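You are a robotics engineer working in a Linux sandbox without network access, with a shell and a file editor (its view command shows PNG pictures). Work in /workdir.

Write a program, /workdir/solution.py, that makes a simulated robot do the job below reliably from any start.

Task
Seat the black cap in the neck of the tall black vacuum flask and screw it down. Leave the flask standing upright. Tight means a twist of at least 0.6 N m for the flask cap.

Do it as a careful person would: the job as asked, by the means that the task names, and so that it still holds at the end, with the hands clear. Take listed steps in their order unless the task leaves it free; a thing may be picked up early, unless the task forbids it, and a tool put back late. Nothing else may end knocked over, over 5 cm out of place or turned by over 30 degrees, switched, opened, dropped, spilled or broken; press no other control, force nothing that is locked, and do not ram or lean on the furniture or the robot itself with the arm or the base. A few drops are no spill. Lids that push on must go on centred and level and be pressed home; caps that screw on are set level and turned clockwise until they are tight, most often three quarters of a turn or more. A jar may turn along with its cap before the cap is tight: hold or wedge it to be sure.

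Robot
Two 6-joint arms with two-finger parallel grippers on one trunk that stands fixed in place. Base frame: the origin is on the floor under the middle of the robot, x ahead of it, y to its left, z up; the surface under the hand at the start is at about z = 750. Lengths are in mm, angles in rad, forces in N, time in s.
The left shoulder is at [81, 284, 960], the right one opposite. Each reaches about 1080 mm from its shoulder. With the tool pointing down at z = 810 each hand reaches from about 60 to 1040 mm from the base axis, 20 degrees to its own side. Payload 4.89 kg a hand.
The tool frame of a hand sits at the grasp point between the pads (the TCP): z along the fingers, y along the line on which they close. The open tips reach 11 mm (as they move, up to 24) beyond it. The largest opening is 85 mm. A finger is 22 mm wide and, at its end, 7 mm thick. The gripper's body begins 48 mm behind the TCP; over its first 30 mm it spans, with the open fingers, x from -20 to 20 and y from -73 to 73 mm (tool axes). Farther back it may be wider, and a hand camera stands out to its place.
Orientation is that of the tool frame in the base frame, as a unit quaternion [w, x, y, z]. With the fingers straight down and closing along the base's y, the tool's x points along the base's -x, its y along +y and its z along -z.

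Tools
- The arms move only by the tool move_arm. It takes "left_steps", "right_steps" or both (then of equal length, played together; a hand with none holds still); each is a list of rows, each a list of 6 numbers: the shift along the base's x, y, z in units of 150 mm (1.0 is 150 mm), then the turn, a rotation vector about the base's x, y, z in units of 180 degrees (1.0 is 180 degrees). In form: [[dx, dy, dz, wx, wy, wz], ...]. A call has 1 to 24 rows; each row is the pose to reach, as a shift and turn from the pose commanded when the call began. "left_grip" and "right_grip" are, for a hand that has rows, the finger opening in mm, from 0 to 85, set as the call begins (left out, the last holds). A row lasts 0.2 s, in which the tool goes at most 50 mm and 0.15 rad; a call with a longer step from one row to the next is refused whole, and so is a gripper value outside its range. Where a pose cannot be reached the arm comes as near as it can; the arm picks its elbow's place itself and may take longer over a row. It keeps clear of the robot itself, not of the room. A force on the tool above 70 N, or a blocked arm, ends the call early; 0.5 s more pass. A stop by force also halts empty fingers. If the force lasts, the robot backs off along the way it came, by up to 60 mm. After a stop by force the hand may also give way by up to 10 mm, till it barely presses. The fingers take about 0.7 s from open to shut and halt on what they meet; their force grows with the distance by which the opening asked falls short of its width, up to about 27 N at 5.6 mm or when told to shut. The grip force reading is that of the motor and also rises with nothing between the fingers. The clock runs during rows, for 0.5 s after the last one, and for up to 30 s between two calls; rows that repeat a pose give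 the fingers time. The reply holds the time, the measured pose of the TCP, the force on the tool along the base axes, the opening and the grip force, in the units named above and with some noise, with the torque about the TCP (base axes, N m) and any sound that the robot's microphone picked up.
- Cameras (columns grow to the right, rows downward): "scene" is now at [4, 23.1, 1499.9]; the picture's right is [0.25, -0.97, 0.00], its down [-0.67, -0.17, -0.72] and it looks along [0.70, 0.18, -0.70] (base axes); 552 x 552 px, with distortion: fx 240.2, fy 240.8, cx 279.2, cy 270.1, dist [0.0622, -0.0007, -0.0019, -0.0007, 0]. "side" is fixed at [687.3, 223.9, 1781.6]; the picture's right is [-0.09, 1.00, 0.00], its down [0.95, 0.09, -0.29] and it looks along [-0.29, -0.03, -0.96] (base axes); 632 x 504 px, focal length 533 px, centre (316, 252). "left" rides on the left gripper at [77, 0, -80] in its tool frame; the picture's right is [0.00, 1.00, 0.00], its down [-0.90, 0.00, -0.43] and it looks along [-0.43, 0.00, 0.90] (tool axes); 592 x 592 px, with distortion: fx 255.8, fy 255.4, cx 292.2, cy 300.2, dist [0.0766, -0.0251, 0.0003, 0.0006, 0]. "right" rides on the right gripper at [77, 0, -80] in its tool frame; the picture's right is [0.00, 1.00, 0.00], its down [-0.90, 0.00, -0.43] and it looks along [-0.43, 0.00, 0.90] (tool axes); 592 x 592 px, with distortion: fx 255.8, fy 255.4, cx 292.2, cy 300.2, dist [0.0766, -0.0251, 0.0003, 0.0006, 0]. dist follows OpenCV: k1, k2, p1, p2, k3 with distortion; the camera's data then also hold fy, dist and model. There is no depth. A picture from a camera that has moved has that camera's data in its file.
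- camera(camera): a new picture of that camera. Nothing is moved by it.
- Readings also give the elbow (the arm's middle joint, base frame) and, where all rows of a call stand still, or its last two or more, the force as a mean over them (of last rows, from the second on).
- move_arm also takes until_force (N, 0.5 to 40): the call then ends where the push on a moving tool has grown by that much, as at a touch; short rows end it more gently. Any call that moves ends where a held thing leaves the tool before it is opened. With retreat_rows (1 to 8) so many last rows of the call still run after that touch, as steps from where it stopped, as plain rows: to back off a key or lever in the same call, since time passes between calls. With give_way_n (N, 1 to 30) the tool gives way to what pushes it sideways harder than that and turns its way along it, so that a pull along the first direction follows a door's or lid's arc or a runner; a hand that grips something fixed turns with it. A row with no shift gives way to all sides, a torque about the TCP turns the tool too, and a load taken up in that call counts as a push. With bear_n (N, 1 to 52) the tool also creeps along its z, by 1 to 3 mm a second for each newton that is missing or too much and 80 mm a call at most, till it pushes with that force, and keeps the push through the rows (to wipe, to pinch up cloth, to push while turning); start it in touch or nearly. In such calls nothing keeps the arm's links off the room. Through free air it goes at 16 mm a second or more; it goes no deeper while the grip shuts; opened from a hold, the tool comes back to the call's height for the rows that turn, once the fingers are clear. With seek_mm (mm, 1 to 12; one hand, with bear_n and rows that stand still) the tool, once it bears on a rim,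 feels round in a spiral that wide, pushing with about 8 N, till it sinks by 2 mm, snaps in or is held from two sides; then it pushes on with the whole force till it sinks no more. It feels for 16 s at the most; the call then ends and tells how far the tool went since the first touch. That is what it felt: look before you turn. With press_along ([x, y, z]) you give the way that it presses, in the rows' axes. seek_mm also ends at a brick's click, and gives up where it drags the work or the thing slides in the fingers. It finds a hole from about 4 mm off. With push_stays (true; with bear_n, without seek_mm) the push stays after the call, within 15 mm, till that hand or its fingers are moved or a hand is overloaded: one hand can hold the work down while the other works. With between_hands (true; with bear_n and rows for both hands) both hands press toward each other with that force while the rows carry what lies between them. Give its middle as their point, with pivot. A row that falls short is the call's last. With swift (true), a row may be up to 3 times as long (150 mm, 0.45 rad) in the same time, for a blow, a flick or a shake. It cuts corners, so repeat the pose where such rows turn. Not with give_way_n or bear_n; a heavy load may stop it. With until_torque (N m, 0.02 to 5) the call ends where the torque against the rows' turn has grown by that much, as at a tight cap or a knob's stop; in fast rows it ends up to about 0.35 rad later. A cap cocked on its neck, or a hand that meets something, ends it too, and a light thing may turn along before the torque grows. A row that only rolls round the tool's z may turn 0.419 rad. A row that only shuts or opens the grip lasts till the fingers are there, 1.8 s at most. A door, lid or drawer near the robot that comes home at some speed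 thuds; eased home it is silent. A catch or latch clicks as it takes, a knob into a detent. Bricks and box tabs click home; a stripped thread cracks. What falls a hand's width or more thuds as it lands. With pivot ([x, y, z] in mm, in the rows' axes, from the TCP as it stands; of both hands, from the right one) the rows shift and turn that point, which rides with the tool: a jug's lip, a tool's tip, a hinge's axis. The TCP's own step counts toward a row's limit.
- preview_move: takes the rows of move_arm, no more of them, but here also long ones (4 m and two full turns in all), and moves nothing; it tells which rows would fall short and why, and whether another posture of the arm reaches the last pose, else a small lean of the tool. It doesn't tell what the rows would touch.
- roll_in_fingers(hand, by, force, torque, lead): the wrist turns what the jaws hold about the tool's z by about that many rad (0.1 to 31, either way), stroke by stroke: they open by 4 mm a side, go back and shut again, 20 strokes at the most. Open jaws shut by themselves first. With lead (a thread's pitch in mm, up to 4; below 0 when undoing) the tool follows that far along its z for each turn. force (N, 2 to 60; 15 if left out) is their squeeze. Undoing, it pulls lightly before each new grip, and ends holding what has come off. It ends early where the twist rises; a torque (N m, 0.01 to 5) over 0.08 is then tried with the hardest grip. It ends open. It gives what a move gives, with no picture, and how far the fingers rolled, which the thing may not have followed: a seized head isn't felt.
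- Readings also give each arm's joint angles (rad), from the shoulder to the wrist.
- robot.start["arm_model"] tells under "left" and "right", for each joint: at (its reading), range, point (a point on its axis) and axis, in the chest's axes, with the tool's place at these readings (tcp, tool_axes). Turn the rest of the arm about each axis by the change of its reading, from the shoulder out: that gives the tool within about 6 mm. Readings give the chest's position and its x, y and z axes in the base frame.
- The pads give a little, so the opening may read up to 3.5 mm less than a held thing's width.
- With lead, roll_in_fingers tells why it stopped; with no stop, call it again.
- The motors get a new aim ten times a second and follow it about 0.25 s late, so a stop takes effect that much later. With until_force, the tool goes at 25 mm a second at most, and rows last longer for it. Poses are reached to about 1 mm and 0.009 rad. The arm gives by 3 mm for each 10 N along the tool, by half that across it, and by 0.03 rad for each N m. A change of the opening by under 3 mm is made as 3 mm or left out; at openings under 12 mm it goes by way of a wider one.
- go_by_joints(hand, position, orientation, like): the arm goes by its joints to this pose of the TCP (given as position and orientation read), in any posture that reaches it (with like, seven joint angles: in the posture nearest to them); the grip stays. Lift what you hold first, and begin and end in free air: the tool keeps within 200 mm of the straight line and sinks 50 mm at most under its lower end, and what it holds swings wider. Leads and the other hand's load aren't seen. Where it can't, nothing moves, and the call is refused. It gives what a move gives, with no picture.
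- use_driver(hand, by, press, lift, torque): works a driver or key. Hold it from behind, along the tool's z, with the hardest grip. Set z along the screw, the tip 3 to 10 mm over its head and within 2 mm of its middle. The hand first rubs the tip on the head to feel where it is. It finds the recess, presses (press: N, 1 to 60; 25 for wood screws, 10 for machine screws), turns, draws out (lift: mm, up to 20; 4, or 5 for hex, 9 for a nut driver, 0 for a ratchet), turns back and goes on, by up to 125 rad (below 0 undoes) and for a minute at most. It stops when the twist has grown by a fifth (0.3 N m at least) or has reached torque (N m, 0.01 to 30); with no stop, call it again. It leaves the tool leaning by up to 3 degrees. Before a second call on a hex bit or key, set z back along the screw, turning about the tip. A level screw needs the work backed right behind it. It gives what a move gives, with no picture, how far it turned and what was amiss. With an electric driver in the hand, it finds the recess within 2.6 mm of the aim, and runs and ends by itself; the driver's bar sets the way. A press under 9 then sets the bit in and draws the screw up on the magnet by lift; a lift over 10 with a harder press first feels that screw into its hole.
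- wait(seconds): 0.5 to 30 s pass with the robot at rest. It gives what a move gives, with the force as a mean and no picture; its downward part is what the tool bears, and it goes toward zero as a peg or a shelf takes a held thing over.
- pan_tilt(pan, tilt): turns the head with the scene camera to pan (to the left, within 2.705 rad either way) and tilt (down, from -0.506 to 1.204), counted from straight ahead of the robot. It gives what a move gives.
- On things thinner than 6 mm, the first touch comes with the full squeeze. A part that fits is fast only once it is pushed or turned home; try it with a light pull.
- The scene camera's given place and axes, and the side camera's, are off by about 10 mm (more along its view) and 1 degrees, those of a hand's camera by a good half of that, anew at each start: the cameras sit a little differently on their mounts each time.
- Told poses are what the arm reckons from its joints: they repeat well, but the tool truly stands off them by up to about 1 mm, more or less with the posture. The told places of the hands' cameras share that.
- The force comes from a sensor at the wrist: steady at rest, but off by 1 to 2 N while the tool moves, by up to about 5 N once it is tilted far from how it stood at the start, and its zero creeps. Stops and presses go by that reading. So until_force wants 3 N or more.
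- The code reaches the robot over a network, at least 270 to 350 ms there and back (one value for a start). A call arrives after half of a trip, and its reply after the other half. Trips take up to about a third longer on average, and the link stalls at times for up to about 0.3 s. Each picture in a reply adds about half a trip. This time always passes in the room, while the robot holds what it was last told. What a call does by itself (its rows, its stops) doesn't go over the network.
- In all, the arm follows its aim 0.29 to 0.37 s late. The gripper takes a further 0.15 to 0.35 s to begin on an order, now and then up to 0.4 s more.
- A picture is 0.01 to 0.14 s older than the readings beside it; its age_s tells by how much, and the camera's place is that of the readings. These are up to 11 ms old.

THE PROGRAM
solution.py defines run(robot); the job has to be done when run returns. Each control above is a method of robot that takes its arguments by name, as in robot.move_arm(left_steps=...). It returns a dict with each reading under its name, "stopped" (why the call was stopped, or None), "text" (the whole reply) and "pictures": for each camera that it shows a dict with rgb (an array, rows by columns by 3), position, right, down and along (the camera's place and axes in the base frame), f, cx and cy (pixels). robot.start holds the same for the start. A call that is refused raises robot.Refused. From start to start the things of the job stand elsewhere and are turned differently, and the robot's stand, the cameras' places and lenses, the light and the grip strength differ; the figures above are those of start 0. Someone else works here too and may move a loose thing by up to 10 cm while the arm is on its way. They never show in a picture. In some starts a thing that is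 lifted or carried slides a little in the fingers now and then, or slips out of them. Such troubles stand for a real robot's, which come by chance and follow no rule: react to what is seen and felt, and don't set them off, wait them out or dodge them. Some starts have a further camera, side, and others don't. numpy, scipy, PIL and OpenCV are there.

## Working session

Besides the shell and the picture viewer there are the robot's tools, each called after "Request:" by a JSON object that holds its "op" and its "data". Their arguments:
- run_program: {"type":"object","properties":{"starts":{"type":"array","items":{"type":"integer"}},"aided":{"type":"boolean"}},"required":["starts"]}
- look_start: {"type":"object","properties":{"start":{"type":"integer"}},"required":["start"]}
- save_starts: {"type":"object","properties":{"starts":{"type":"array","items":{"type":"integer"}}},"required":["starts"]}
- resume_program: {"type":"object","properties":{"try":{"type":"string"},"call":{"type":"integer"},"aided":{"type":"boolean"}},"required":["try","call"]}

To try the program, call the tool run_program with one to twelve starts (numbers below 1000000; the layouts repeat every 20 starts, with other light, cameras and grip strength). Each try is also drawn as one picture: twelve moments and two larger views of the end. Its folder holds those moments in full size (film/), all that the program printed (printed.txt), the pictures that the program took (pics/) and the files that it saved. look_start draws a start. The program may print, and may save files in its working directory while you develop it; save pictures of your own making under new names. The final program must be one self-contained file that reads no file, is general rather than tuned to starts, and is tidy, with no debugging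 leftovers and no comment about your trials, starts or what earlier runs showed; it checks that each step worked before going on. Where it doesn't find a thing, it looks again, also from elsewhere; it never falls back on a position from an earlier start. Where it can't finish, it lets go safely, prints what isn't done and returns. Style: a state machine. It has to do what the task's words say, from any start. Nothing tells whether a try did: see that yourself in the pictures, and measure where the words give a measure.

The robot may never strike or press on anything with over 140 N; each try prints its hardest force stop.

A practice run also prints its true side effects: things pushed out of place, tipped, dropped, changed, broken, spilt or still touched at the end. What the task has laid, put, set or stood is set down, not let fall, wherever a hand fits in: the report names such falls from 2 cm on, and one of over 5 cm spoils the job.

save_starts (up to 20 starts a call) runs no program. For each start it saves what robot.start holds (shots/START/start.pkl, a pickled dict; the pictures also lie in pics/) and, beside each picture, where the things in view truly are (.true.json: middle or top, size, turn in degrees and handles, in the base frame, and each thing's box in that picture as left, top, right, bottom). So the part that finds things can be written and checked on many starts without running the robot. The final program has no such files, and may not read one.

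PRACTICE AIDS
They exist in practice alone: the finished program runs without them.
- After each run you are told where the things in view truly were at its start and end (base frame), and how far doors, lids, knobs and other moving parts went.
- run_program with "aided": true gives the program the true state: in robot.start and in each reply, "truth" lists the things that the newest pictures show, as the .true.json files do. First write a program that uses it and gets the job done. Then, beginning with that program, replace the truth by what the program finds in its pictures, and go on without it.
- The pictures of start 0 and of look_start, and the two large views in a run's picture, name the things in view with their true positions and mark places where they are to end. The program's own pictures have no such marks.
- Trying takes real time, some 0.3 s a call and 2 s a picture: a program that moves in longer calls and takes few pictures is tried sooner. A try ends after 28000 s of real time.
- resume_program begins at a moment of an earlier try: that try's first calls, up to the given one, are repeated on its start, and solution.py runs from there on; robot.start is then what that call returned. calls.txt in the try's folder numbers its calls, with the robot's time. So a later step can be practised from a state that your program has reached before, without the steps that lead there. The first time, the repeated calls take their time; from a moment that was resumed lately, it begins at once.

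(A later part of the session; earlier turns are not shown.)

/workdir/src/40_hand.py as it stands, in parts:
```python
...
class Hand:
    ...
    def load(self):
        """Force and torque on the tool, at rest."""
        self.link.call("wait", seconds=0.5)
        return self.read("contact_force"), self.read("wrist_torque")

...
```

```bash
cd /workdir && ls && ls src dev runs && cat src/00_head.py src/10_arm.py
```

```text
dev
pics
runs
shots
solution.py
src
start0
dev:
am.py
base.py
exp1.py
exp2.py
exp3.py
expbase.py
kin.py
lay.py
t2.py
tplan.py
vis.py

runs:
002_start12
003_start0
004_start0
005_start0
006_start0
007_start0
008_start0
009_start0
010_start0
011_start21
012_start22
012_start23
012_start24
012_start25
012_start26
012_start27
012_start28
012_start29
012_start30
012_start31
012_start32
012_start33
013_start23
014_start34
014_start35
014_start36
014_start37
014_start38
014_start39
014_start40
014_start41
014_start42
014_start43
014_start44
014_start45
015_start46
015_start47
015_start48
015_start49
015_start50
015_start51
015_start52
015_start53
015_start54
015_start55
015_start56
015_start57
016_start58
016_start59
016_start60
016_start61
016_start62
016_start63
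016_start64
016_start65
016_start66
016_start67
016_start68
016_start69

src:
00_head.py
10_arm.py
20_plan.py
40_hand.py
"""Screw the black cap onto the vacuum flask.

One hand fetches the cap, lowers it over the neck and turns it; the other hand
holds the flask down by its shoulder meanwhile. Lengths are in mm, angles in
rad, forces in N and twists in N m; places are in the base frame.
"""
from collections import namedtuple
from itertools import product

import cv2
import numpy as np
from numpy.linalg import norm
from scipy.optimize import least_squares
from scipy.spatial.distance import cdist
from scipy.spatial.transform import Rotation

DESK_Z = 750.0
UP = np.array([0.0, 0.0, 1.0])

# The two parts as outlines of revolution: (radius, height above their foot).
FLASK_OUTLINE = np.array([(44, 0), (44, 229), (40.7, 251), (31, 265), (26, 269), (26, 295)], float)
CAP_OUTLINE = np.array([(31, 0), (31, 27), (25, 36), (11.5, 46)], float)
FLASK_HEIGHT = 295.0
MOUTH_RADIUS = 21.5
CAP_WIDTH = 62.0
RIM_Z = DESK_Z + FLASK_HEIGHT
SEAT_DEPTH = 17.5       # the cap sinks this far over the neck before the thread bears
THREAD_LEAD = 4.0

GRIP_HEIGHT = 26.0      # TCP above the held cap's lower edge
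HOLD_ENTRY_Z = RIM_Z - 29.0     # the holding pads pass beside the flask's shoulder here
LIFT = FLASK_HEIGHT + 50.0      # the cap is raised this far before it is carried
STANDBY = 120.0         # the holding hand waits this far from the flask's axis
MOUTH_VIEW = (50, 0, 75)        # in the tool frame: seen from near, past the held cap
OPEN = 85.0

Pose = namedtuple("Pose", "p R")


class Trouble(Exception):
    """A step did not work; the text tells what was seen or felt."""


# ---------------------------------------------------------------- geometry

def turn(rotvec):
    return Rotation.from_rotvec(rotvec).as_matrix()


def rotvec_between(R0, R1):
    return Rotation.from_matrix(R1 @ R0.T).as_rotvec()


def tool_axes(yaw, lean=0.0):
    """Fingers down, then tipped by lean toward the heading yaw, closing level."""
    return turn(yaw * UP) @ turn([0, -lean, 0]) @ np.diag([-1.0, 1.0, -1.0])


def at_height(place, z):
    return np.array([place[0], place[1], z], float)


def shifted(pose, by):
    return Pose(pose.p + by, pose.R)


def line(start, goal, step, angle_step=0.13):
    """The poses of a straight move, the start left out."""
    shift, spin = goal.p - start.p, rotvec_between(start.R, goal.R)
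    count = max(1, int(np.ceil(max(norm(shift) / step, norm(spin) / angle_step))))
    return [Pose(start.p + shift * k, turn(spin * k) @ start.R)
            for k in np.arange(1, count + 1) / count]


def capsule(a, b, radius, count):
    """A row of balls (x, y, z, radius) from a to b."""
    k = np.linspace(0, 1, count)[:, None]
    return np.column_stack([a + k * (b - a), np.full(count, float(radius))])


def gap(balls, others):
    return (cdist(balls[:, :3], others[:, :3]) - balls[:, 3:] - others[:, 3]).min()


def flask_balls(place):
    rim = [(*at_height(place, RIM_Z - 10) + 15 * turn(k * np.pi / 3 * UP)[0], 16) for k in range(6)]
    return np.vstack([capsule(at_height(place, DESK_Z), at_height(place, RIM_Z - 58), 45, 12), rim])
class ArmModel:
    """Closed-form kinematics and a ball model of one arm, sized from arm_model."""

    def __init__(self, name, model, chest):
        points, axes = np.array(model["point"]) + chest, np.array(model["axis"])
        across = axes[1]
        self.side = 1 if name == "left" else -1
        self.base = points[0]
        self.upper = norm(np.cross(points[3] - points[0], across))
        self.fore = norm(np.cross(points[4] - points[3], across))
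        self.offset = abs((points[5] - points[0]) @ across)
        self.wrist = abs((points[6] - points[5]) @ axes[5])
        self.tool = abs((np.array(model["tcp"]) + chest - points[5]) @ axes[6])
        self.low, self.high = np.delete(np.array(model["range"]), 2, axis=0).T
        self.low = np.maximum(self.low + 0.08, [-9, -9, 0.3, -9, 0.4, -2.85])
        self.high = np.minimum(self.high - 0.08, [9, 9, 9, 9, np.pi - 0.4, 2.85])

    def joints(self, pose, strict=True):
        """Joint angles for a pose; None if it is out of comfortable reach."""
        x, z = pose.R[:, 0], pose.R[:, 2]
        d = pose.p - self.tool * z - self.base
        reach = max(np.hypot(d[0], d[1]), self.offset)
        heading = np.arctan2(d[1], d[0]) + self.side * np.arcsin(self.offset / reach)
        out = np.array([np.cos(heading), np.sin(heading), 0.0])
        bend = np.arccos(np.clip(self.side * (z[0] * out[1] - z[1] * out[0]), -1, 1))
        pitch = np.arctan2(-z @ out, -z[2])
        w = np.cos(pitch) * out - np.sin(pitch) * UP
        r, h = d @ out - self.wrist * np.cos(pitch), d[2] + self.wrist * np.sin(pitch)
        cosine = (r * r + h * h - self.upper ** 2 - self.fore ** 2) / (2 * self.upper * self.fore)
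        elbow = np.arccos(np.clip(cosine, -1, 1))
        lift = np.arctan2(r, h) - np.arctan2(self.fore * np.sin(elbow),
                                             self.upper + self.fore * np.cos(elbow))
        roll = -self.side * np.arctan2(w @ pose.R[:, 1], -w @ x)
        q = np.array([-self.side * heading, lift, elbow, lift + elbow - pitch, bend, roll])
        return None if strict and (np.any(q < self.low) or np.any(q > self.high)) else q

    def frames(self, q):
        """The inward direction, the elbow, the first wrist joint, the wrist's middle, the pose."""
        heading, pitch = -self.side * q[0], q[1] + q[2] - q[3]
        out = np.array([np.cos(heading), np.sin(heading), 0.0])
        inward = self.side * np.array([out[1], -out[0], 0.0])
        elbow = self.base + self.upper * (np.sin(q[1]) * out + np.cos(q[1]) * UP)
        knuckle = elbow + self.fore * (np.sin(q[1] + q[2]) * out + np.cos(q[1] + q[2]) * UP)
        w = np.cos(pitch) * out - np.sin(pitch) * UP
        middle = knuckle + self.offset * inward + self.wrist * w
        z = np.cos(q[4]) * inward - np.sin(q[4]) * (np.cos(pitch) * UP + np.sin(pitch) * out)
        x = -np.cos(q[5]) * w + self.side * np.sin(q[5]) * np.cross(z, w)
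        R = np.column_stack([x, np.cross(z, x), z])
        return inward, elbow, knuckle, middle, Pose(middle + self.tool * z, R)

    def pose(self, q):
        return self.frames(q)[-1]

    def parts(self, q):
        """Balls round the long links, round the wrist and round the hand with its camera."""
        inward, elbow, knuckle, middle, (p, R) = self.frames(q)
        x, y, z = R.T
        inner = self.offset * inward
        links = [capsule(self.base - 150 * UP, self.base, 62, 3),
                 capsule(self.base + inner, elbow + inner, 58, 8),
                 capsule(elbow + inner, elbow, 60, 3),
                 capsule(elbow + 7 * inward, knuckle + 7 * inward, 40, 12)]
        wrist = [capsule(knuckle - 13 * inward, knuckle + inner, 42, 6),
                 capsule(knuckle + inner, middle, 42, 4),
                 capsule(middle - 20 * z, middle + 40 * z, 42, 3)]
        hand = [capsule(middle + 70 * z, p - 110 * z, 41, 4),
                capsule(p - 72 * z - 50 * y, p - 72 * z + 50 * y, 24, 5),
                capsule(p + 45 * x - 115 * z, p + 82 * x - 92 * z, 30, 2),
                capsule(p - 40 * z + 55 * y, p + 2 * z + 46 * y, 13, 3),
                capsule(p - 40 * z - 55 * y, p + 2 * z - 46 * y, 13, 3)]
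        return np.vstack(links), np.vstack(wrist), np.vstack(hand)

    def balls(self, q, fingers=True):
        return np.vstack(self.parts(q))[:None if fingers else -6]


class Room(namedtuple("Room", "far left right obstacles")):
    """What an arm has to keep clear of: some balls, the desk, and whatever may
    stand behind or beside the stretch of desk on which the two parts were seen."""

    @staticmethod
    def around(cap, flask):
        (x0, y0), (x1, y1) = cap[:2], flask[:2]
        return Room(max(x0, x1) + 170, max(y0 + 340, y1 + 340, 425), min(y0 - 340, y1 - 340, -600),
                    np.zeros((1, 4)))

    def widened(self, place):
        """The room, given that a part stands free at this place."""
        return Room(max(self.far, place[0] + 110), max(self.left, place[1] + 110),
                    min(self.right, place[1] - 110), self.obstacles)

    def plus(self, *balls):
        return self._replace(obstacles=np.vstack([self.obstacles, *balls]))

    def clearance(self, model, q):
        links, wrist, hand = model.parts(q)
        balls = np.vstack([links[3:], wrist, hand])
        x, y, z, r = balls.T
        behind = np.maximum(self.far - x, z - (DESK_Z + 330)) - r
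        beside = np.maximum.reduce([np.minimum(self.left - y, y - self.right),
                                    z - (DESK_Z + 490), 250 - x]) - r
        above = np.where(r > 15, z - r - DESK_Z, np.inf)
        itself = min(gap(hand, links), gap(wrist, links[:11])) + 15
        return min(behind.min(), beside.min(), above.min(), itself, gap(balls, self.obstacles))

    def least_clearance(self, model, poses):
        """The least clearance over some poses; -inf if one is out of reach."""
        joints = [model.joints(pose) for pose in poses]
        if any(q is None for q in joints):
            return -np.inf
        return min(self.clearance(model, q) for q in joints)
```

```bash
cd /workdir && cat src/20_plan.py src/40_hand.py
```

```text
# ---------------------------------------------------------------- planning

Roles = namedtuple("Roles", "turner holder lean")
Stance = namedtuple("Stance", "heading seat_yaw first_yaw last_yaw")


def bearing(model, place):
    """The heading of a tool that points down at a place, its wrist roll centred."""
    return -model.side * model.joints(Pose(at_height(place, RIM_Z), tool_axes(0)), False)[0]


def grasp_pose(cap, yaw, lean, rise=0.0):
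    return Pose(at_height(cap, DESK_Z + GRIP_HEIGHT + rise), tool_axes(yaw, lean))


def neck_pose(flask, yaw, lean, rise=0.0):
    """The pose that holds the cap's lower edge so far above the flask's rim."""
    return Pose(at_height(flask, RIM_Z + GRIP_HEIGHT + rise), tool_axes(yaw, lean))


def hold_pose(flask, heading, back=0.0, z=HOLD_ENTRY_Z):
    R = tool_axes(heading, np.pi / 2)
    return Pose(at_height(flask, z) - back * R[:, 2], R)


def mouth_view(flask, R, seen_at=MOUTH_VIEW):
    """The pose with axes R that has the flask's mouth at a given place in the tool frame."""
    return Pose(at_height(flask, RIM_Z) - R @ np.array(seen_at, float), R)


def plan_grasp(model, room, cap, flask, lean):
    """The yaw from which the cap is taken, with its clearance."""
    room, ahead = room.plus(flask_balls(flask)), bearing(model, cap)
    options = []
    for swing in np.radians(np.arange(-150, 151, 10)):
        poses = [grasp_pose(cap, ahead + swing, lean, rise) for rise in np.linspace(0, LIFT, 7)]
        free = room.least_clearance(model, poses)
        options.append((min(free, 45) - 3 * abs(swing), free, ahead + swing))
    _, free, yaw = max(options)
    return yaw, free


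def longest_run(numbers):
    runs = np.split(np.array(numbers, int), np.flatnonzero(np.diff(numbers) > 1) + 1)
    return max(runs, key=len)


def plan_stance(turner, holder, room, flask, lean):
    """Where the holder stands and through which yaws the turner can work, or None."""
    yaws = bearing(turner, flask) + np.radians(np.arange(120, -121, -10))
    turning, looking = {}, set()
    for k, yaw in enumerate(yaws):
        poses = [neck_pose(flask, yaw, lean, rise) for rise in (-SEAT_DEPTH - 5, 30)]
        if room.least_clearance(turner, poses) > 15:
            turning[k] = turner.balls(turner.joints(poses[0]), fingers=False)
            if room.least_clearance(turner, [mouth_view(flask, poses[0].R)]) > 15:
                looking.add(k)
    best, best_score = None, -np.inf
    for heading in bearing(holder, flask) + np.radians(np.arange(-110, 111, 10)):
        poses = [hold_pose(flask, heading, back) for back in (STANDBY, STANDBY / 2, 0)]
        poses.append(hold_pose(flask, heading, z=HOLD_ENTRY_Z - 25))
        free = room.least_clearance(holder, poses)
        if free < 15:
            continue
        joints = [holder.joints(pose) for pose in poses]
        holding = np.vstack([holder.balls(q, fingers=False) for q in joints])
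        arc = longest_run([k for k, balls in turning.items() if gap(balls, holding) > 25])
        seats = [k for k in arc if k in looking]
        arm = np.vstack(holder.parts(joints[2])[:2])
        if len(arc) >= 6 and seats and gap(arm, flask_balls(flask)) > 25:
            score = min(free, 50) + 4 * min(len(arc), 19) + 20 * np.sin(joints[2][4])
            if score > best_score:
                best, best_score = Stance(heading, *yaws[[seats[0], arc[0], arc[-1]]]), score
    return best


def plan_roles(hands, room, cap, flask):
    """Which hand turns the cap, and by how much it has to lean to reach; or None."""
    for lean in np.radians([0, 14, 26]):
        options = []
        for turner, holder in (hands, hands[::-1]):
            _, free = plan_grasp(turner.model, room, cap, flask, lean)
            stance = free > 8 and plan_stance(turner.model, holder.model, room, flask, lean)
            if stance:
                reach = max(norm(place[:2] - turner.model.base[:2]) for place in (cap, flask))
                arc = min(stance.first_yaw - stance.last_yaw, 2.0)
                options.append((min(free, 35) + 30 * arc - 0.1 * reach, Roles(turner, holder, lean)))
        if options:
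            return max(options, key=lambda option: option[0])[1]
    return None


def plan_views(model, room, flask):
    """Poses round the flask's mouth whose pictures fix how the hand camera sits."""
    room, ahead = room.plus(flask_balls(flask)), bearing(model, flask)
    wishes = [(0, (70, 0, 170)), (0, (60, 70, 120)), (0, (60, -70, 120)), (1.2, MOUTH_VIEW),
              (-1.2, MOUTH_VIEW), (0, (120, 0, 90)), (0, (-10, 0, 80)), (0, MOUTH_VIEW)]
    views = []
    for swing, seen_at in wishes:
        for lean, share in product(np.radians([0, 12, 24, 36]), (1.0, 0.7)):
            pose = mouth_view(flask, tool_axes(ahead, lean) @ turn(-swing * share * UP), seen_at)
            if pose.p[2] > RIM_Z + 45 and room.least_clearance(model, [pose]) > 20:
                views.append(pose)
                break
    return views


def joint_path(model, waypoints):
    """Joint angles along straight legs in joint space, close enough together for rows."""
    path = []
    for a, b in zip(waypoints, waypoints[1:]):
        probes = [model.pose(a + (b - a) * k / 8) for k in range(9)]
        stride = max(max(norm(n.p - m.p) / 42, norm(rotvec_between(m.R, n.R)) / 0.125)
                     for m, n in zip(probes, probes[1:]))
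        count = int(np.ceil(max(8 * stride, abs(b - a).max() / 0.2, 1)))
        path += [a + (b - a) * k / count for k in range(1, count + 1)]
    return path


def plan_route(model, room, start, goal):
    """A clear path between two postures, by way of a third if need be; or None."""
    need = min(30, room.clearance(model, start) - 3, room.clearance(model, goal) - 3)
    scatter = np.random.default_rng(0).normal(size=(600, 6)) * np.linspace(0.05, 0.9, 600)[:, None]
    detours = np.clip((start + goal) / 2 + scatter, model.low, model.high)
    for waypoints in [[start, goal]] + [[start, via, goal] for via in detours]:
        if room.clearance(model, waypoints[1]) >= need:
            path = joint_path(model, waypoints)
            if all(room.clearance(model, q) >= need for q in path):
                return path
    return None


def plan_parking(model, room, start, sweep):
    """A path to the nearest posture that is clear of the other arm's sweep, or None."""
    spots = product(range(300, 560, 60), range(120, 480, 70), range(1200, 1560, 80))
    postures = [model.joints(Pose(np.array([x, model.side * y, z], float), tool_axes(0)))
                for x, y, z in spots]
    for q in sorted((q for q in postures if q is not None), key=lambda q: norm(q - start)):
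        if gap(model.balls(q), sweep) > 70 and room.clearance(model, q) > 40:
            path = plan_route(model, room, start, q)
            if path:
                return path
    return None


# ---------------------------------------------------------------- the robot

class Link:
    """The robot and its newest readings."""

    def __init__(self, robot):
        self.robot, self.reading = robot, robot.start

    def call(self, control, **arguments):
        try:
            self.reading = getattr(self.robot, control)(**arguments)
        except self.robot.Refused as refusal:
            raise Trouble(f"{control} was refused: {refusal}") from refusal
        return self.reading["stopped"]

    def picture(self, name):
        return self.robot.camera(camera=name)["pictures"][name]


class Hand:
    """One arm with its gripper, wrist sensor and camera."""

    def __init__(self, link, name):
        self.link, self.name = link, name
        self.model = ArmModel(name, link.reading["arm_model"][name], link.reading["chest position"])
        self.mount = None       # how the camera truly sits against its told place, once measured

    def read(self, what):
        return np.array(self.link.reading[f"{self.name}_{what}"], float)

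    @property
    def pose(self):
        axes = Rotation.from_quat(np.roll(self.read("orientation"), -1)).as_matrix()
        return Pose(self.read("position"), axes)

    @property
    def joints(self):
        return np.delete(self.read("joint angles"), 2)

    @property
    def balls(self):
        return self.model.balls(self.joints)

    @property
    def width(self):
        return float(self.read("grip_width"))

    def load(self):
        """Force and torque on the tool, at rest."""
        self.link.call("wait", seconds=0.5)
        return self.read("contact_force"), self.read("wrist_torque")

    def follow(self, poses, grip=None, rest=1, **options):
        """Pass through the poses, then rest for some rows; the reason of a stop, or None."""
        origin, poses = self.pose, poses + poses[-1:] * rest
        if grip is not None:
            options[f"{self.name}_grip"] = grip
        for first in range(0, len(poses), 24):
            chunk = poses[first:first + 24]
            options[f"{self.name}_steps"] = [
                [*((p - origin.p) / 150).tolist(), *(rotvec_between(origin.R, R) / np.pi).tolist()]
                for p, R in chunk]
            stopped = self.link.call("move_arm", **options)
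            if stopped:
                return stopped
            origin = chunk[-1]
        return None

    def move(self, goal, step=42.0, **options):
        return self.follow(line(self.pose, goal, step), **options)

    def shift(self, by, step=42.0, **options):
        return self.move(shifted(self.pose, by), step, **options)

    def reach(self, goal, step=42.0, within=0.3):
        """A move through free air that is corrected until the reading agrees."""
        for _ in range(3):
            stopped = self.move(goal, step, rest=2)
            if stopped:
                raise Trouble(f"the {self.name} hand was stopped: {stopped}")
            if norm(self.pose.p - goal.p) < within:
                break
        if norm(self.pose.p - goal.p) > 3:
            raise Trouble(f"the {self.name} hand fell short of its goal")

    def traverse(self, path):
        stopped = self.follow([self.model.pose(q) for q in path], rest=2)
        if stopped:
            raise Trouble(f"the {self.name} hand was stopped: {stopped}")
        if norm(self.pose.p - self.model.pose(path[-1]).p) > 15:
            raise Trouble(f"the {self.name} hand fell short of its goal")

    def grip(self, opening):
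        self.follow([self.pose], grip=opening, rest=0)
```

```bash
cd /workdir && cat dev/exp1.py dev/expbase.py dev/exp2.py dev/vis.py
```

```text
import pickle
np.set_printoptions(precision=2,suppress=True,linewidth=220)
class Exp:
    def __init__(s,robot):
        s.link=Link(robot); s.robot=robot
        s.hands=[Hand(s.link,n) for n in('left','right')]
        s.T={}; s.n=0
        s.note(robot.start)
        oc=s.link.call
        def call(control,**a):
            st=oc(control,**a); s.note(s.link.reading)
            if st: print('     STOP',control,st[:150])
            return st
        s.link.call=call
    def note(s,r):
        for t in r.get('truth',[]):
            if t['name'] in('flask cap','vacuum flask'):
                o=s.T.get(t['name'])
                s.T[t['name']]=t
    def tr(s,tag,h=None):
        f,c=s.T.get('vacuum flask'),s.T.get('flask cap')
        x=''
        if h: x=f"| {h.name} p {h.pose.p} w {h.width} gf {h.read('grip_force')} F {h.read('contact_force')} T {h.read('wrist_torque')}"
        if h and c: x+=f" rel {h.pose.R.T@(np.array(c['centre'])-h.pose.p)}"
        print(f"{s.link.reading['time_s']:6.1f}",tag,'fl',f and (f['centre'],f['yaw'],f['tilt']),'cap',c and (c['centre'],c['yaw'],c['tilt']),x)
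    def pic(s,name,tag,h=None):
        r=s.robot.camera(camera=name); s.note(r)
        pickle.dump({'pic':r['pictures'][name],'truth':dict(s.T),'tcp':h and tuple(h.pose),'width':h and h.width},open(f'{s.n:02d}_{tag}.pkl','wb')); s.n+=1
        s.tr('pic '+tag,h)
    @property
    def cap(s): return np.array(s.T['flask cap']['centre'][:2])
    @property
    def flask(s): return np.array(s.T['vacuum flask']['centre'][:2])
    def travel(s,h,pose,then=(),fixed=False):
        o=s.hands[h is s.hands[0]]
        rm=s.room.plus(flask_balls(s.flask))
        goal=h.model.joints(pose)
        path=plan_route(h.model,rm.plus(o.balls) if fixed else rm,h.joints,goal)
        if not fixed:
            sweep=np.vstack([h.model.balls(q) for q in [h.joints]+path+[h.model.joints(p,False) for p in then]])
            if gap(o.balls,sweep)<35:
                o.traverse(plan_parking(o.model,rm.plus(h.balls),o.joints,sweep))
        h.traverse(path)
    def run(s,cap0):
        s.room=Room.around(cap0,s.flask)
        T,H,lean=plan_roles(s.hands,s.room,cap0,s.flask)
        print('roles',T.name,lean)
        views=plan_views(T.model,s.room,s.flask)
        for i in range(len(views)):
            views=plan_views(T.model,s.room,s.flask)
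            s.travel(T,views[i],views); s.pic(T.name,f'view{i}',T)
        cap=s.cap if 'flask cap' in s.T else cap0
        yaw,free=plan_grasp(T.model,s.room,cap,s.flask,lean)
        s.travel(T,grasp_pose(cap,yaw,lean,LIFT),[grasp_pose(cap,yaw,lean,r) for r in(0,100,200)])
        s.pic(T.name,'caphigh',T)
        for rise in (150,60):
            yaw,free=plan_grasp(T.model,s.room.widened(s.cap),s.cap,s.flask,lean)
            c0=s.cap
            T.reach(grasp_pose(s.cap,yaw,lean,rise),within=2); s.pic(T.name,f'cap{rise}',T)
        if norm(c0-s.cap)>3:
            T.reach(grasp_pose(c0,yaw,lean,LIFT),within=2)
            yaw,free=plan_grasp(T.model,s.room.widened(s.cap),s.cap,s.flask,lean)
            s.travel(T,grasp_pose(s.cap,yaw,lean,LIFT))
            T.reach(grasp_pose(s.cap,yaw,lean,60),within=2); s.pic(T.name,f'cap60',T)
        T.reach(grasp_pose(s.cap,yaw,lean),step=20); s.tr('down',T)
        T.grip(0); s.tr('gripped',T); s.pic(T.name,'held0',T)
        c0=s.cap
        for rise in (60,200,LIFT):
            T.move(grasp_pose(c0,yaw,lean,rise)); s.pic(T.name,f'held{rise:.0f}',T)
        if T.width<50:
            s.pic('scene','lost');return
        st=plan_stance(T.model,H.model,s.room,s.flask,lean)
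        print('stance',np.degrees(st))
        s.travel(T,mouth_view(s.flask,tool_axes(st.seat_yaw,lean)),[neck_pose(s.flask,st.seat_yaw,lean,-20)])
        s.pic(T.name,'aim',T)
        if T.width<50:
            s.pic('scene','lost');return
        off=np.array(s.T['flask cap']['centre'])-23*UP-T.pose.p
        aim=at_height(s.flask,RIM_Z)-off
        R=tool_axes(st.seat_yaw,lean)
        for k in range(10):
            T.reach(Pose(aim+7*UP,R)); T.shift(-3*UP,rest=2)
            F0,T0=T.load()
            stop=T.move(Pose(aim-(SEAT_DEPTH+7)*UP,R),step=2,until_force=4)
            depth=aim[2]-T.pose.p[2]
            s.tr(f'peck {k} depth {depth:.1f}',T)
            if depth>10: break
            T.shift(-3.5*UP,step=1.5,rest=2)
            F1,T1=T.load(); dF,dT=F1-F0,T1-T0
            r=np.array([-dT[1],dT[0],0])/dF[2]*1000
            print('   r',r,dF)
            T.shift(6*UP)
            aim=aim+r/norm(r)*1.0
        else: return
        T.shift(-1.5*UP); s.pic(T.name,'seated',T)
        axis=T.pose.p+off
        s.travel(H,hold_pose(axis,st.heading,STANDBY),fixed=True)
        H.reach(hold_pose(axis,st.heading,STANDBY)); s.pic(H.name,'standby',H)
        print(H.move(hold_pose(axis,st.heading),step=10,until_force=6)); s.tr('in',H); s.tr('  ',T)
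        H.follow([H.pose],rest=8,bear_n=25,press_along=[0,0,-1]); s.tr('borne',H); s.tr('  ',T)
        H.grip(0); s.tr('closed',H)
        H.follow([H.pose],rest=4,bear_n=25,press_along=[0,0,-1],push_stays=True); s.tr('stays',H); s.tr('  ',T)
        yaw=st.seat_yaw; total=0
        def spin(by,step,**o):
            p,R=T.pose; n=max(1,int(np.ceil(abs(by)/step)))
            poses=[]
            for a in np.arange(1,n+1)/n*by:
                Q=turn(-a*UP); q=axis+Q@(p-axis); q[2]=p[2]-THREAD_LEAD*a/2/np.pi*(by>0)
                poses.append(Pose(q,Q@R))
            return T.follow(poses,**o)
        def yawnow(ref):
            y=T.pose.R[:,1]; a=np.arctan2(-y[0],y[1])
            return ref+(a-ref+np.pi)%(2*np.pi)-np.pi
        mid=(st.first_yaw+st.last_yaw)/2
        tz0=T.load()[1][2]
        for stroke in range(14):
            y0=yawnow(mid)
            stop=spin(y0-st.last_yaw,0.1,until_torque=0.2)
            total+=y0-yawnow(mid)
            T.load(); s.tr(f'stroke {stroke} total {np.degrees(total):.0f}',T); s.tr('  ',H)
            tz=T.read('wrist_torque')[2]-tz0
            while stop and tz<0.85 and yawnow(mid)>st.last_yaw-0.3:
                spin(0.04,0.02); tz=T.load()[1][2]-tz0; s.tr('  step',T)
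            if tz>=0.85: break
            T.grip(76); s.tr('open',T)
            spin(yawnow(mid)-st.first_yaw,0.13); s.tr('back',T)
            tz0=T.load()[1][2]
            T.grip(0); T.shift(-1.5*UP); s.tr('regrip',T)
        s.tr('tight',H)
        H.grip(OPEN); s.tr('h open',H)
        H.move(hold_pose(axis,st.heading,z=HOLD_ENTRY_Z-2),step=4); s.tr('h up',H); s.tr('  ',T)
        H.move(hold_pose(axis,st.heading,STANDBY,z=HOLD_ENTRY_Z-2),step=20); s.tr('h out',H); s.tr('  ',T)
        T.grip(OPEN); s.tr('t open',T)
        T.shift(90*UP,step=25); s.pic(T.name,'done',T); s.pic(H.name,'doneside',H)

FL=np.array([(692,175),(439,17),(691,-197),(472,-5),(448,-127),(743,-252),(425,-176),(609,55),(704,-134),(525,-8),(609,4),(399,-130),(791,100),(781,-88),(685,-319),(521,-95),(778,-189),(856,-104),(589,-13),(553,-147)],float)
CP=np.array([(550,170),(540,160),(600,125),(595,115),(610,175),(655,115),(610,125),(605,165),(460,175),(645,125),(605,115),(550,115),(600,170),(540,110),(645,115),(690,20),(595,110),(605,125),(645,175),(655,125)],float)
def run(robot):
    e=Exp(robot)
    pickle.dump({k:v for k,v in robot.start.items()},open('start.pkl','wb'))
    k=np.argmin(norm(FL-e.flask,axis=1)); print('layout',k,FL[k],e.flask)
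    e.run(CP[k])


import pickle
np.set_printoptions(precision=2,suppress=True,linewidth=220)
class Exp:
    def __init__(s,robot):
        s.link=Link(robot); s.robot=robot
        s.hands=[Hand(s.link,n) for n in('left','right')]
        s.T={}; s.n=0
        s.note(robot.start)
        oc=s.link.call
        def call(control,**a):
            st=oc(control,**a); s.note(s.link.reading)
            if st: print('     STOP',control,st[:150])
            return st
        s.link.call=call
    def note(s,r):
        for t in r.get('truth',[]):
            if t['name'] in('flask cap','vacuum flask'):
                o=s.T.get(t['name'])
                s.T[t['name']]=t
    def tr(s,tag,h=None):
        f,c=s.T.get('vacuum flask'),s.T.get('flask cap')
        x=''
        if h: x=f"| {h.name} p {h.pose.p} w {h.width} gf {h.read('grip_force')} F {h.read('contact_force')} T {h.read('wrist_torque')}"
        if h and c: x+=f" rel {h.pose.R.T@(np.array(c['centre'])-h.pose.p)}"
        print(f"{s.link.reading['time_s']:6.1f}",tag,'fl',f and (f['centre'],f['yaw'],f['tilt']),'cap',c and (c['centre'],c['yaw'],c['tilt']),x)
    def pic(s,name,tag,h=None):
        r=s.robot.camera(camera=name); s.note(r)
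        pickle.dump({'pic':r['pictures'][name],'truth':dict(s.T),'tcp':h and tuple(h.pose),'width':h and h.width},open(f'{s.n:02d}_{tag}.pkl','wb')); s.n+=1
        s.tr('pic '+tag,h)
    @property
    def cap(s): return np.array(s.T['flask cap']['centre'][:2])
    @property
    def flask(s): return np.array(s.T['vacuum flask']['centre'][:2])
    def travel(s,h,pose,then=(),fixed=False):
        o=s.hands[h is s.hands[0]]
        rm=s.room.plus(flask_balls(s.flask))
        goal=h.model.joints(pose)
        path=plan_route(h.model,rm.plus(o.balls) if fixed else rm,h.joints,goal)
        if not fixed:
            sweep=np.vstack([h.model.balls(q) for q in [h.joints]+path+[h.model.joints(p,False) for p in then]])
            if gap(o.balls,sweep)<35:
                o.traverse(plan_parking(o.model,rm.plus(h.balls),o.joints,sweep))
        h.traverse(path)

def run(robot):
    robot.start.setdefault('arm_model',AM)
    e=Exp(robot); e.link.call('wait',seconds=0.5)
    T,H=e.hands if e.hands[0].pose.R[2,2]<-0.5 else e.hands[::-1]
    z=H.pose.R[:,2]; heading=np.arctan2(z[1],z[0]); axis=T.pose.p.copy(); R0=T.pose.R
    def row(tag):
        f,c=e.T['vacuum flask'],e.T['flask cap']
        print(f"{tag:12s} fl {f['centre']} {f['yaw']} t{f['tilt']} rel {(c['yaw']-f['yaw'])%360} | H z {H.pose.p[2]:.1f} w {H.width} F {H.read('contact_force')} Tz {H.read('wrist_torque')[2]} | T z {T.pose.p[2]:.1f} F {T.read('contact_force')} Tz {T.read('wrist_torque')[2]}")
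    def release():
        H.grip(OPEN); row('open')
        T.shift(-6*UP,step=3); row('press')
        for k in range(16):
            H.shift(4*UP,step=4,rest=2); row(f' up {k}')
            if H.pose.p[2]>RIM_Z-36: break
        T.shift(T.read('contact_force')[2]/2*UP)
        H.reach(hold_pose(axis,heading)); row('free')
    def spin(by,step):
        p,R=T.pose; n=max(1,int(np.ceil(abs(by)/step)))
        return T.follow([Pose(p,turn(-a*UP)@R) for a in np.arange(1,n+1)/n*by])
    def twist():
        return np.mean([T.load()[1][2] for _ in range(2)])
    def test():
        T.grip(76); T.reach(Pose(axis,turn(0.3*UP)@R0)); T.grip(0); row('regrip')
        for k in range(10):
            spin(0.04,0.02); tz=twist(); row(f' tw {tz:.2f}')
            if tz>0.88: break
    row('start'); release()
    for wedge,z,push in ((0,1003,25),(0,1003,15),(6,0,10),(12,0,15),(0,1007,25),(0,1001,6)):
        print('VARIANT',wedge,z,push)
        if wedge: H.follow([H.pose],rest=10,bear_n=wedge,press_along=[0,0,-1])
        else: H.reach(hold_pose(axis,heading,z=z),step=4)
        row('down'); H.grip(0); row('closed')
        H.follow([H.pose],rest=4,bear_n=push,press_along=[0,0,-1],push_stays=True); row('push')
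        test(); release()
import numpy as np, cv2, pickle
def project(c,P):
    d=np.asarray(P,float)-c['position']
    z=d@c['along'];x=d@c['right']/z;y=d@c['down']/z
    k1,k2,p1,p2,k3=c.get('dist',np.zeros(5))
    r2=x*x+y*y;g=1+r2*(k1+r2*(k2+r2*k3))
    return np.stack([c['f']*(x*g+2*p1*x*y+p2*(r2+2*x*x))+c['cx'],c.get('fy',c['f'])*(y*g+p1*(r2+2*y*y)+2*p2*x*y)+c['cy']],-1)
def rect(c,O,a,b,ra,rb,s,gamma=0.6,grid=10):
    A,Bv=np.meshgrid(np.arange(ra[0],ra[1],1/s),np.arange(rb[1],rb[0],-1/s))
    P=np.array(O)+A[...,None]*a+Bv[...,None]*b
    uv=project(c,P).astype(np.float32)
    im=cv2.remap(c['rgb'],uv[...,0],uv[...,1],cv2.INTER_CUBIC)
    im=(255*(im/255)**gamma).astype(np.uint8)
    if grid:
        for v in range(int(np.ceil(ra[0]/grid))*grid,int(ra[1]),grid):
            x=int((v-ra[0])*s); im[::6,x]=(255,255,0); cv2.putText(im,str(v),(x-8,12),0,0.35,(255,255,0))
        for v in range(int(np.ceil(rb[0]/grid))*grid+grid,int(rb[1]),grid):
            y=int((rb[1]-v)*s); im[y,::6]=(255,255,0); cv2.putText(im,str(v),(0,y),0,0.35,(255,255,0))
    return im
def side(c,O,ra,rb,s,**k):
    d=np.array(O,float)-c['position'];d[2]=0;d/=np.linalg.norm(d)
    return rect(c,O,np.array([d[1],-d[0],0]),np.array([0,0,1.]),ra,rb,s,**k)
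def top(c,O,r,s,**k): return rect(c,O,np.array([0,-1.,0]),np.array([1.,0,0]),(-r,r),(-r,r),s,**k)
def save(n,im): cv2.imwrite(n,im[...,::-1])
```

```bash
cd /workdir && ls runs/012_start22 runs/014_start34 runs/015_start46 runs/016_start68 shots/0 shots/0/pics && cat shots/0/pics/*scene*.true.json | head -60; cat dev/exp3.py
```

```text
runs/012_start22:
00_view0.pkl
01_view1.pkl
02_view2.pkl
03_view3.pkl
04_view4.pkl
05_view5.pkl
06_view6.pkl
07_view7.pkl
08_caphigh.pkl
09_cap150.pkl
10_cap60.pkl
11_held0.pkl
12_held60.pkl
13_held200.pkl
14_held345.pkl
15_aim.pkl
16_seated.pkl
17_standby.pkl
18_done.pkl
19_doneside.pkl
calls.txt
film
film.png
pics
printed.txt
solution.py
start.pkl

runs/014_start34:
00_view0.pkl
01_view3.pkl
02_view7.pkl
03_caphigh.pkl
04_cap60.pkl
05_aim.pkl
calls.txt
film
film.png
pics
printed.txt
solution.py
start.pkl

runs/015_start46:
00_view7.pkl
01_caphigh.pkl
02_cap60.pkl
03_lost.pkl
04_lost.pkl
calls.txt
film
film.png
log.txt
pics
printed.txt
solution.py
start.pkl

runs/016_start68:
00_view7.pkl
01_caphigh.pkl
02_cap60.pkl
03_lost.pkl
04_lost.pkl
calls.txt
film
film.png
log.txt
pics
printed.txt
solution.py
start.pkl

shots/0:
pics
start.pkl

shots/0/pics:
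000_left.json
000_left.png
000_left.true.json
000_right.json
000_right.png
000_right.true.json
000_scene.json
000_scene.png
000_scene.true.json
000_side.json
000_side.png
000_side.true.json
{"time_s": 0.0, "things": [{"name": "vacuum flask", "centre": [692.0, 175.0, 897.0], "size": [88.0, 88.0, 295.0], "yaw": 32.0, "tilt": 0, "foot_top_z": [750.0, 1045.0], "box": [276, 222, 300, 291]}, {"name": "large notepad", "centre": [450.0, 790.0, 1236.0], "size": [210.0, 297.0, 8.0], "yaw": 174.0, "tilt": 0, "foot_top_z": [1232.0, 1240.0], "box": [-11, 151, 117, 212]}]}
FL=np.array([(692,175),(439,17),(691,-197),(472,-5),(448,-127),(743,-252),(425,-176),(609,55),(704,-134),(525,-8),(609,4),(399,-130),(791,100),(781,-88),(685,-319),(521,-95),(778,-189),(856,-104),(589,-13),(553,-147)],float)
CP=np.array([(550,170),(540,160),(600,125),(595,115),(610,175),(655,115),(610,125),(605,165),(460,175),(645,125),(605,115),(550,115),(600,170),(540,110),(645,115),(690,20),(595,110),(605,125),(645,175),(655,125)],float)
import sys
def run(robot):
    out0=sys.stdout; sys.stdout=open('log.txt','w',buffering=1)
    s=Exp(robot)
    pickle.dump({k:v for k,v in robot.start.items()},open('start.pkl','wb'))
    f0=s.flask; k=np.argmin(norm(FL-f0,axis=1)); cap0=CP[k]
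    s.room=Room.around(cap0,s.flask)
    T,H,lean=plan_roles(s.hands,s.room,cap0,s.flask)
    views=plan_views(T.model,s.room,s.flask)
    for i in (7,): s.travel(T,views[i],views); s.pic(T.name,f'view{i}',T)
    yaw,free=plan_grasp(T.model,s.room,cap0,s.flask,lean)
    s.travel(T,grasp_pose(cap0,yaw,lean,LIFT),[grasp_pose(cap0,yaw,lean,r) for r in(0,100,200)])
    s.pic(T.name,'caphigh',T)
    out=[f'layout {k} {T.name} cap {s.cap} flask {f0}']
    for attempt in range(3):
        for _ in range(3):
            c0=s.cap
            yaw,free=plan_grasp(T.model,s.room.widened(c0),c0,s.flask,lean)
            s.travel(T,grasp_pose(c0,yaw,lean,LIFT),[grasp_pose(c0,yaw,lean,r) for r in(0,100,200)])
            T.move(grasp_pose(c0,yaw,lean,60)); s.pic(T.name,f'cap60',T)
            if norm(c0-s.cap)<3: break
            out.append(f'NUDGE cap {c0} {s.cap}')
            T.move(grasp_pose(c0,yaw,lean,LIFT))
        T.move(grasp_pose(s.cap,yaw,lean),step=20); s.tr('down',T)
        T.grip(0); s.tr('gripped',T)
        stop=T.move(grasp_pose(c0,yaw,lean,LIFT)); s.tr('lifted',T)
        if not stop:
            st=plan_stance(T.model,H.model,s.room,s.flask,lean)
            try: s.travel(T,mouth_view(s.flask,tool_axes(st.seat_yaw,lean)),[neck_pose(s.flask,st.seat_yaw,lean,-20)])
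            except Trouble: stop='x'
        c=s.T['flask cap']
        if not stop:
            s.pic(T.name,'aim',T); c=s.T['flask cap']
            out.append(f"held rel {T.pose.R.T@(np.array(c['centre'])-T.pose.p)} tilt {c['tilt']} gf {T.read('grip_force')}")
            break
        z=T.pose.p[2]
        T.grip(OPEN); s.link.call('wait',seconds=2); s.pic('scene','lost'); s.pic(T.name,'lost',T); c=s.T['flask cap']
        out.append(f"DROP at {z:.0f} -> {c['centre']} tilt {c['tilt']}")
        if c['tilt']>5: break
        T.move(Pose(at_height(T.pose.p,776+LIFT),T.pose.R))
    if norm(f0-s.flask)>3: out.append(f'NUDGE flask {s.flask}')
    sys.stdout=out0; print(*out[1:],sep=' | ')
```

```bash
cd /workdir && python3 -c "
import pickle,cv2,numpy as np
ims=[]
for s in range(20):
    d=pickle.load(open(f'shots/{s}/start.pkl','rb'))
    im=d['pictures']['scene']['rgb']
    ims.append(cv2.resize(im[60:420,60:492],None,fx=0.9,fy=0.9,interpolation=cv2.INTER_AREA))
    print(s,list(d['pictures']),d['head pan, tilt'] if 'head pan, tilt' in d else list(d))
cv2.imwrite('pics/scenes.png',np.vstack([np.hstack(ims[i*5:i*5+5]) for i in range(4)])[...,::-1])
"
```

```text
0 ['scene', 'right', 'left', 'side'] [0.251, 0.77]
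1 ['scene', 'right', 'left', 'side'] [-0.007, 0.988]
2 ['scene', 'right', 'left', 'side'] [-0.122, 0.726]
3 ['scene', 'right', 'left', 'side'] [0.049, 0.805]
4 ['scene', 'right', 'left', 'side'] [-0.134, 0.813]
5 ['scene', 'right', 'left', 'side'] [-0.201, 0.513]
6 ['scene', 'right', 'left', 'side'] [0.01, 0.911]
7 ['scene', 'right', 'left', 'side'] [0.34, 0.691]
8 ['scene', 'right', 'left', 'side'] [0.117, 0.88]
9 ['scene', 'right', 'left', 'side'] [0.122, 0.826]
10 ['scene', 'right', 'left', 'side'] [-0.222, 0.599]
11 ['scene', 'right', 'left', 'side'] [0.07, 0.93]
12 ['scene', 'right', 'left', 'side'] [0.346, 0.756]
13 ['scene', 'right', 'left', 'side'] [0.03, 0.74]
14 ['scene', 'right', 'left', 'side'] [-0.183, 0.784]
15 ['scene', 'right', 'left', 'side'] [0.077, 0.7]
16 ['scene', 'right', 'left', 'side'] [-0.115, 0.808]
17 ['scene', 'right', 'left', 'side'] [0.192, 0.744]
18 ['scene', 'right', 'left', 'side'] [-0.155, 0.897]
19 ['scene', 'right', 'left', 'side'] [-0.206, 0.726]
```

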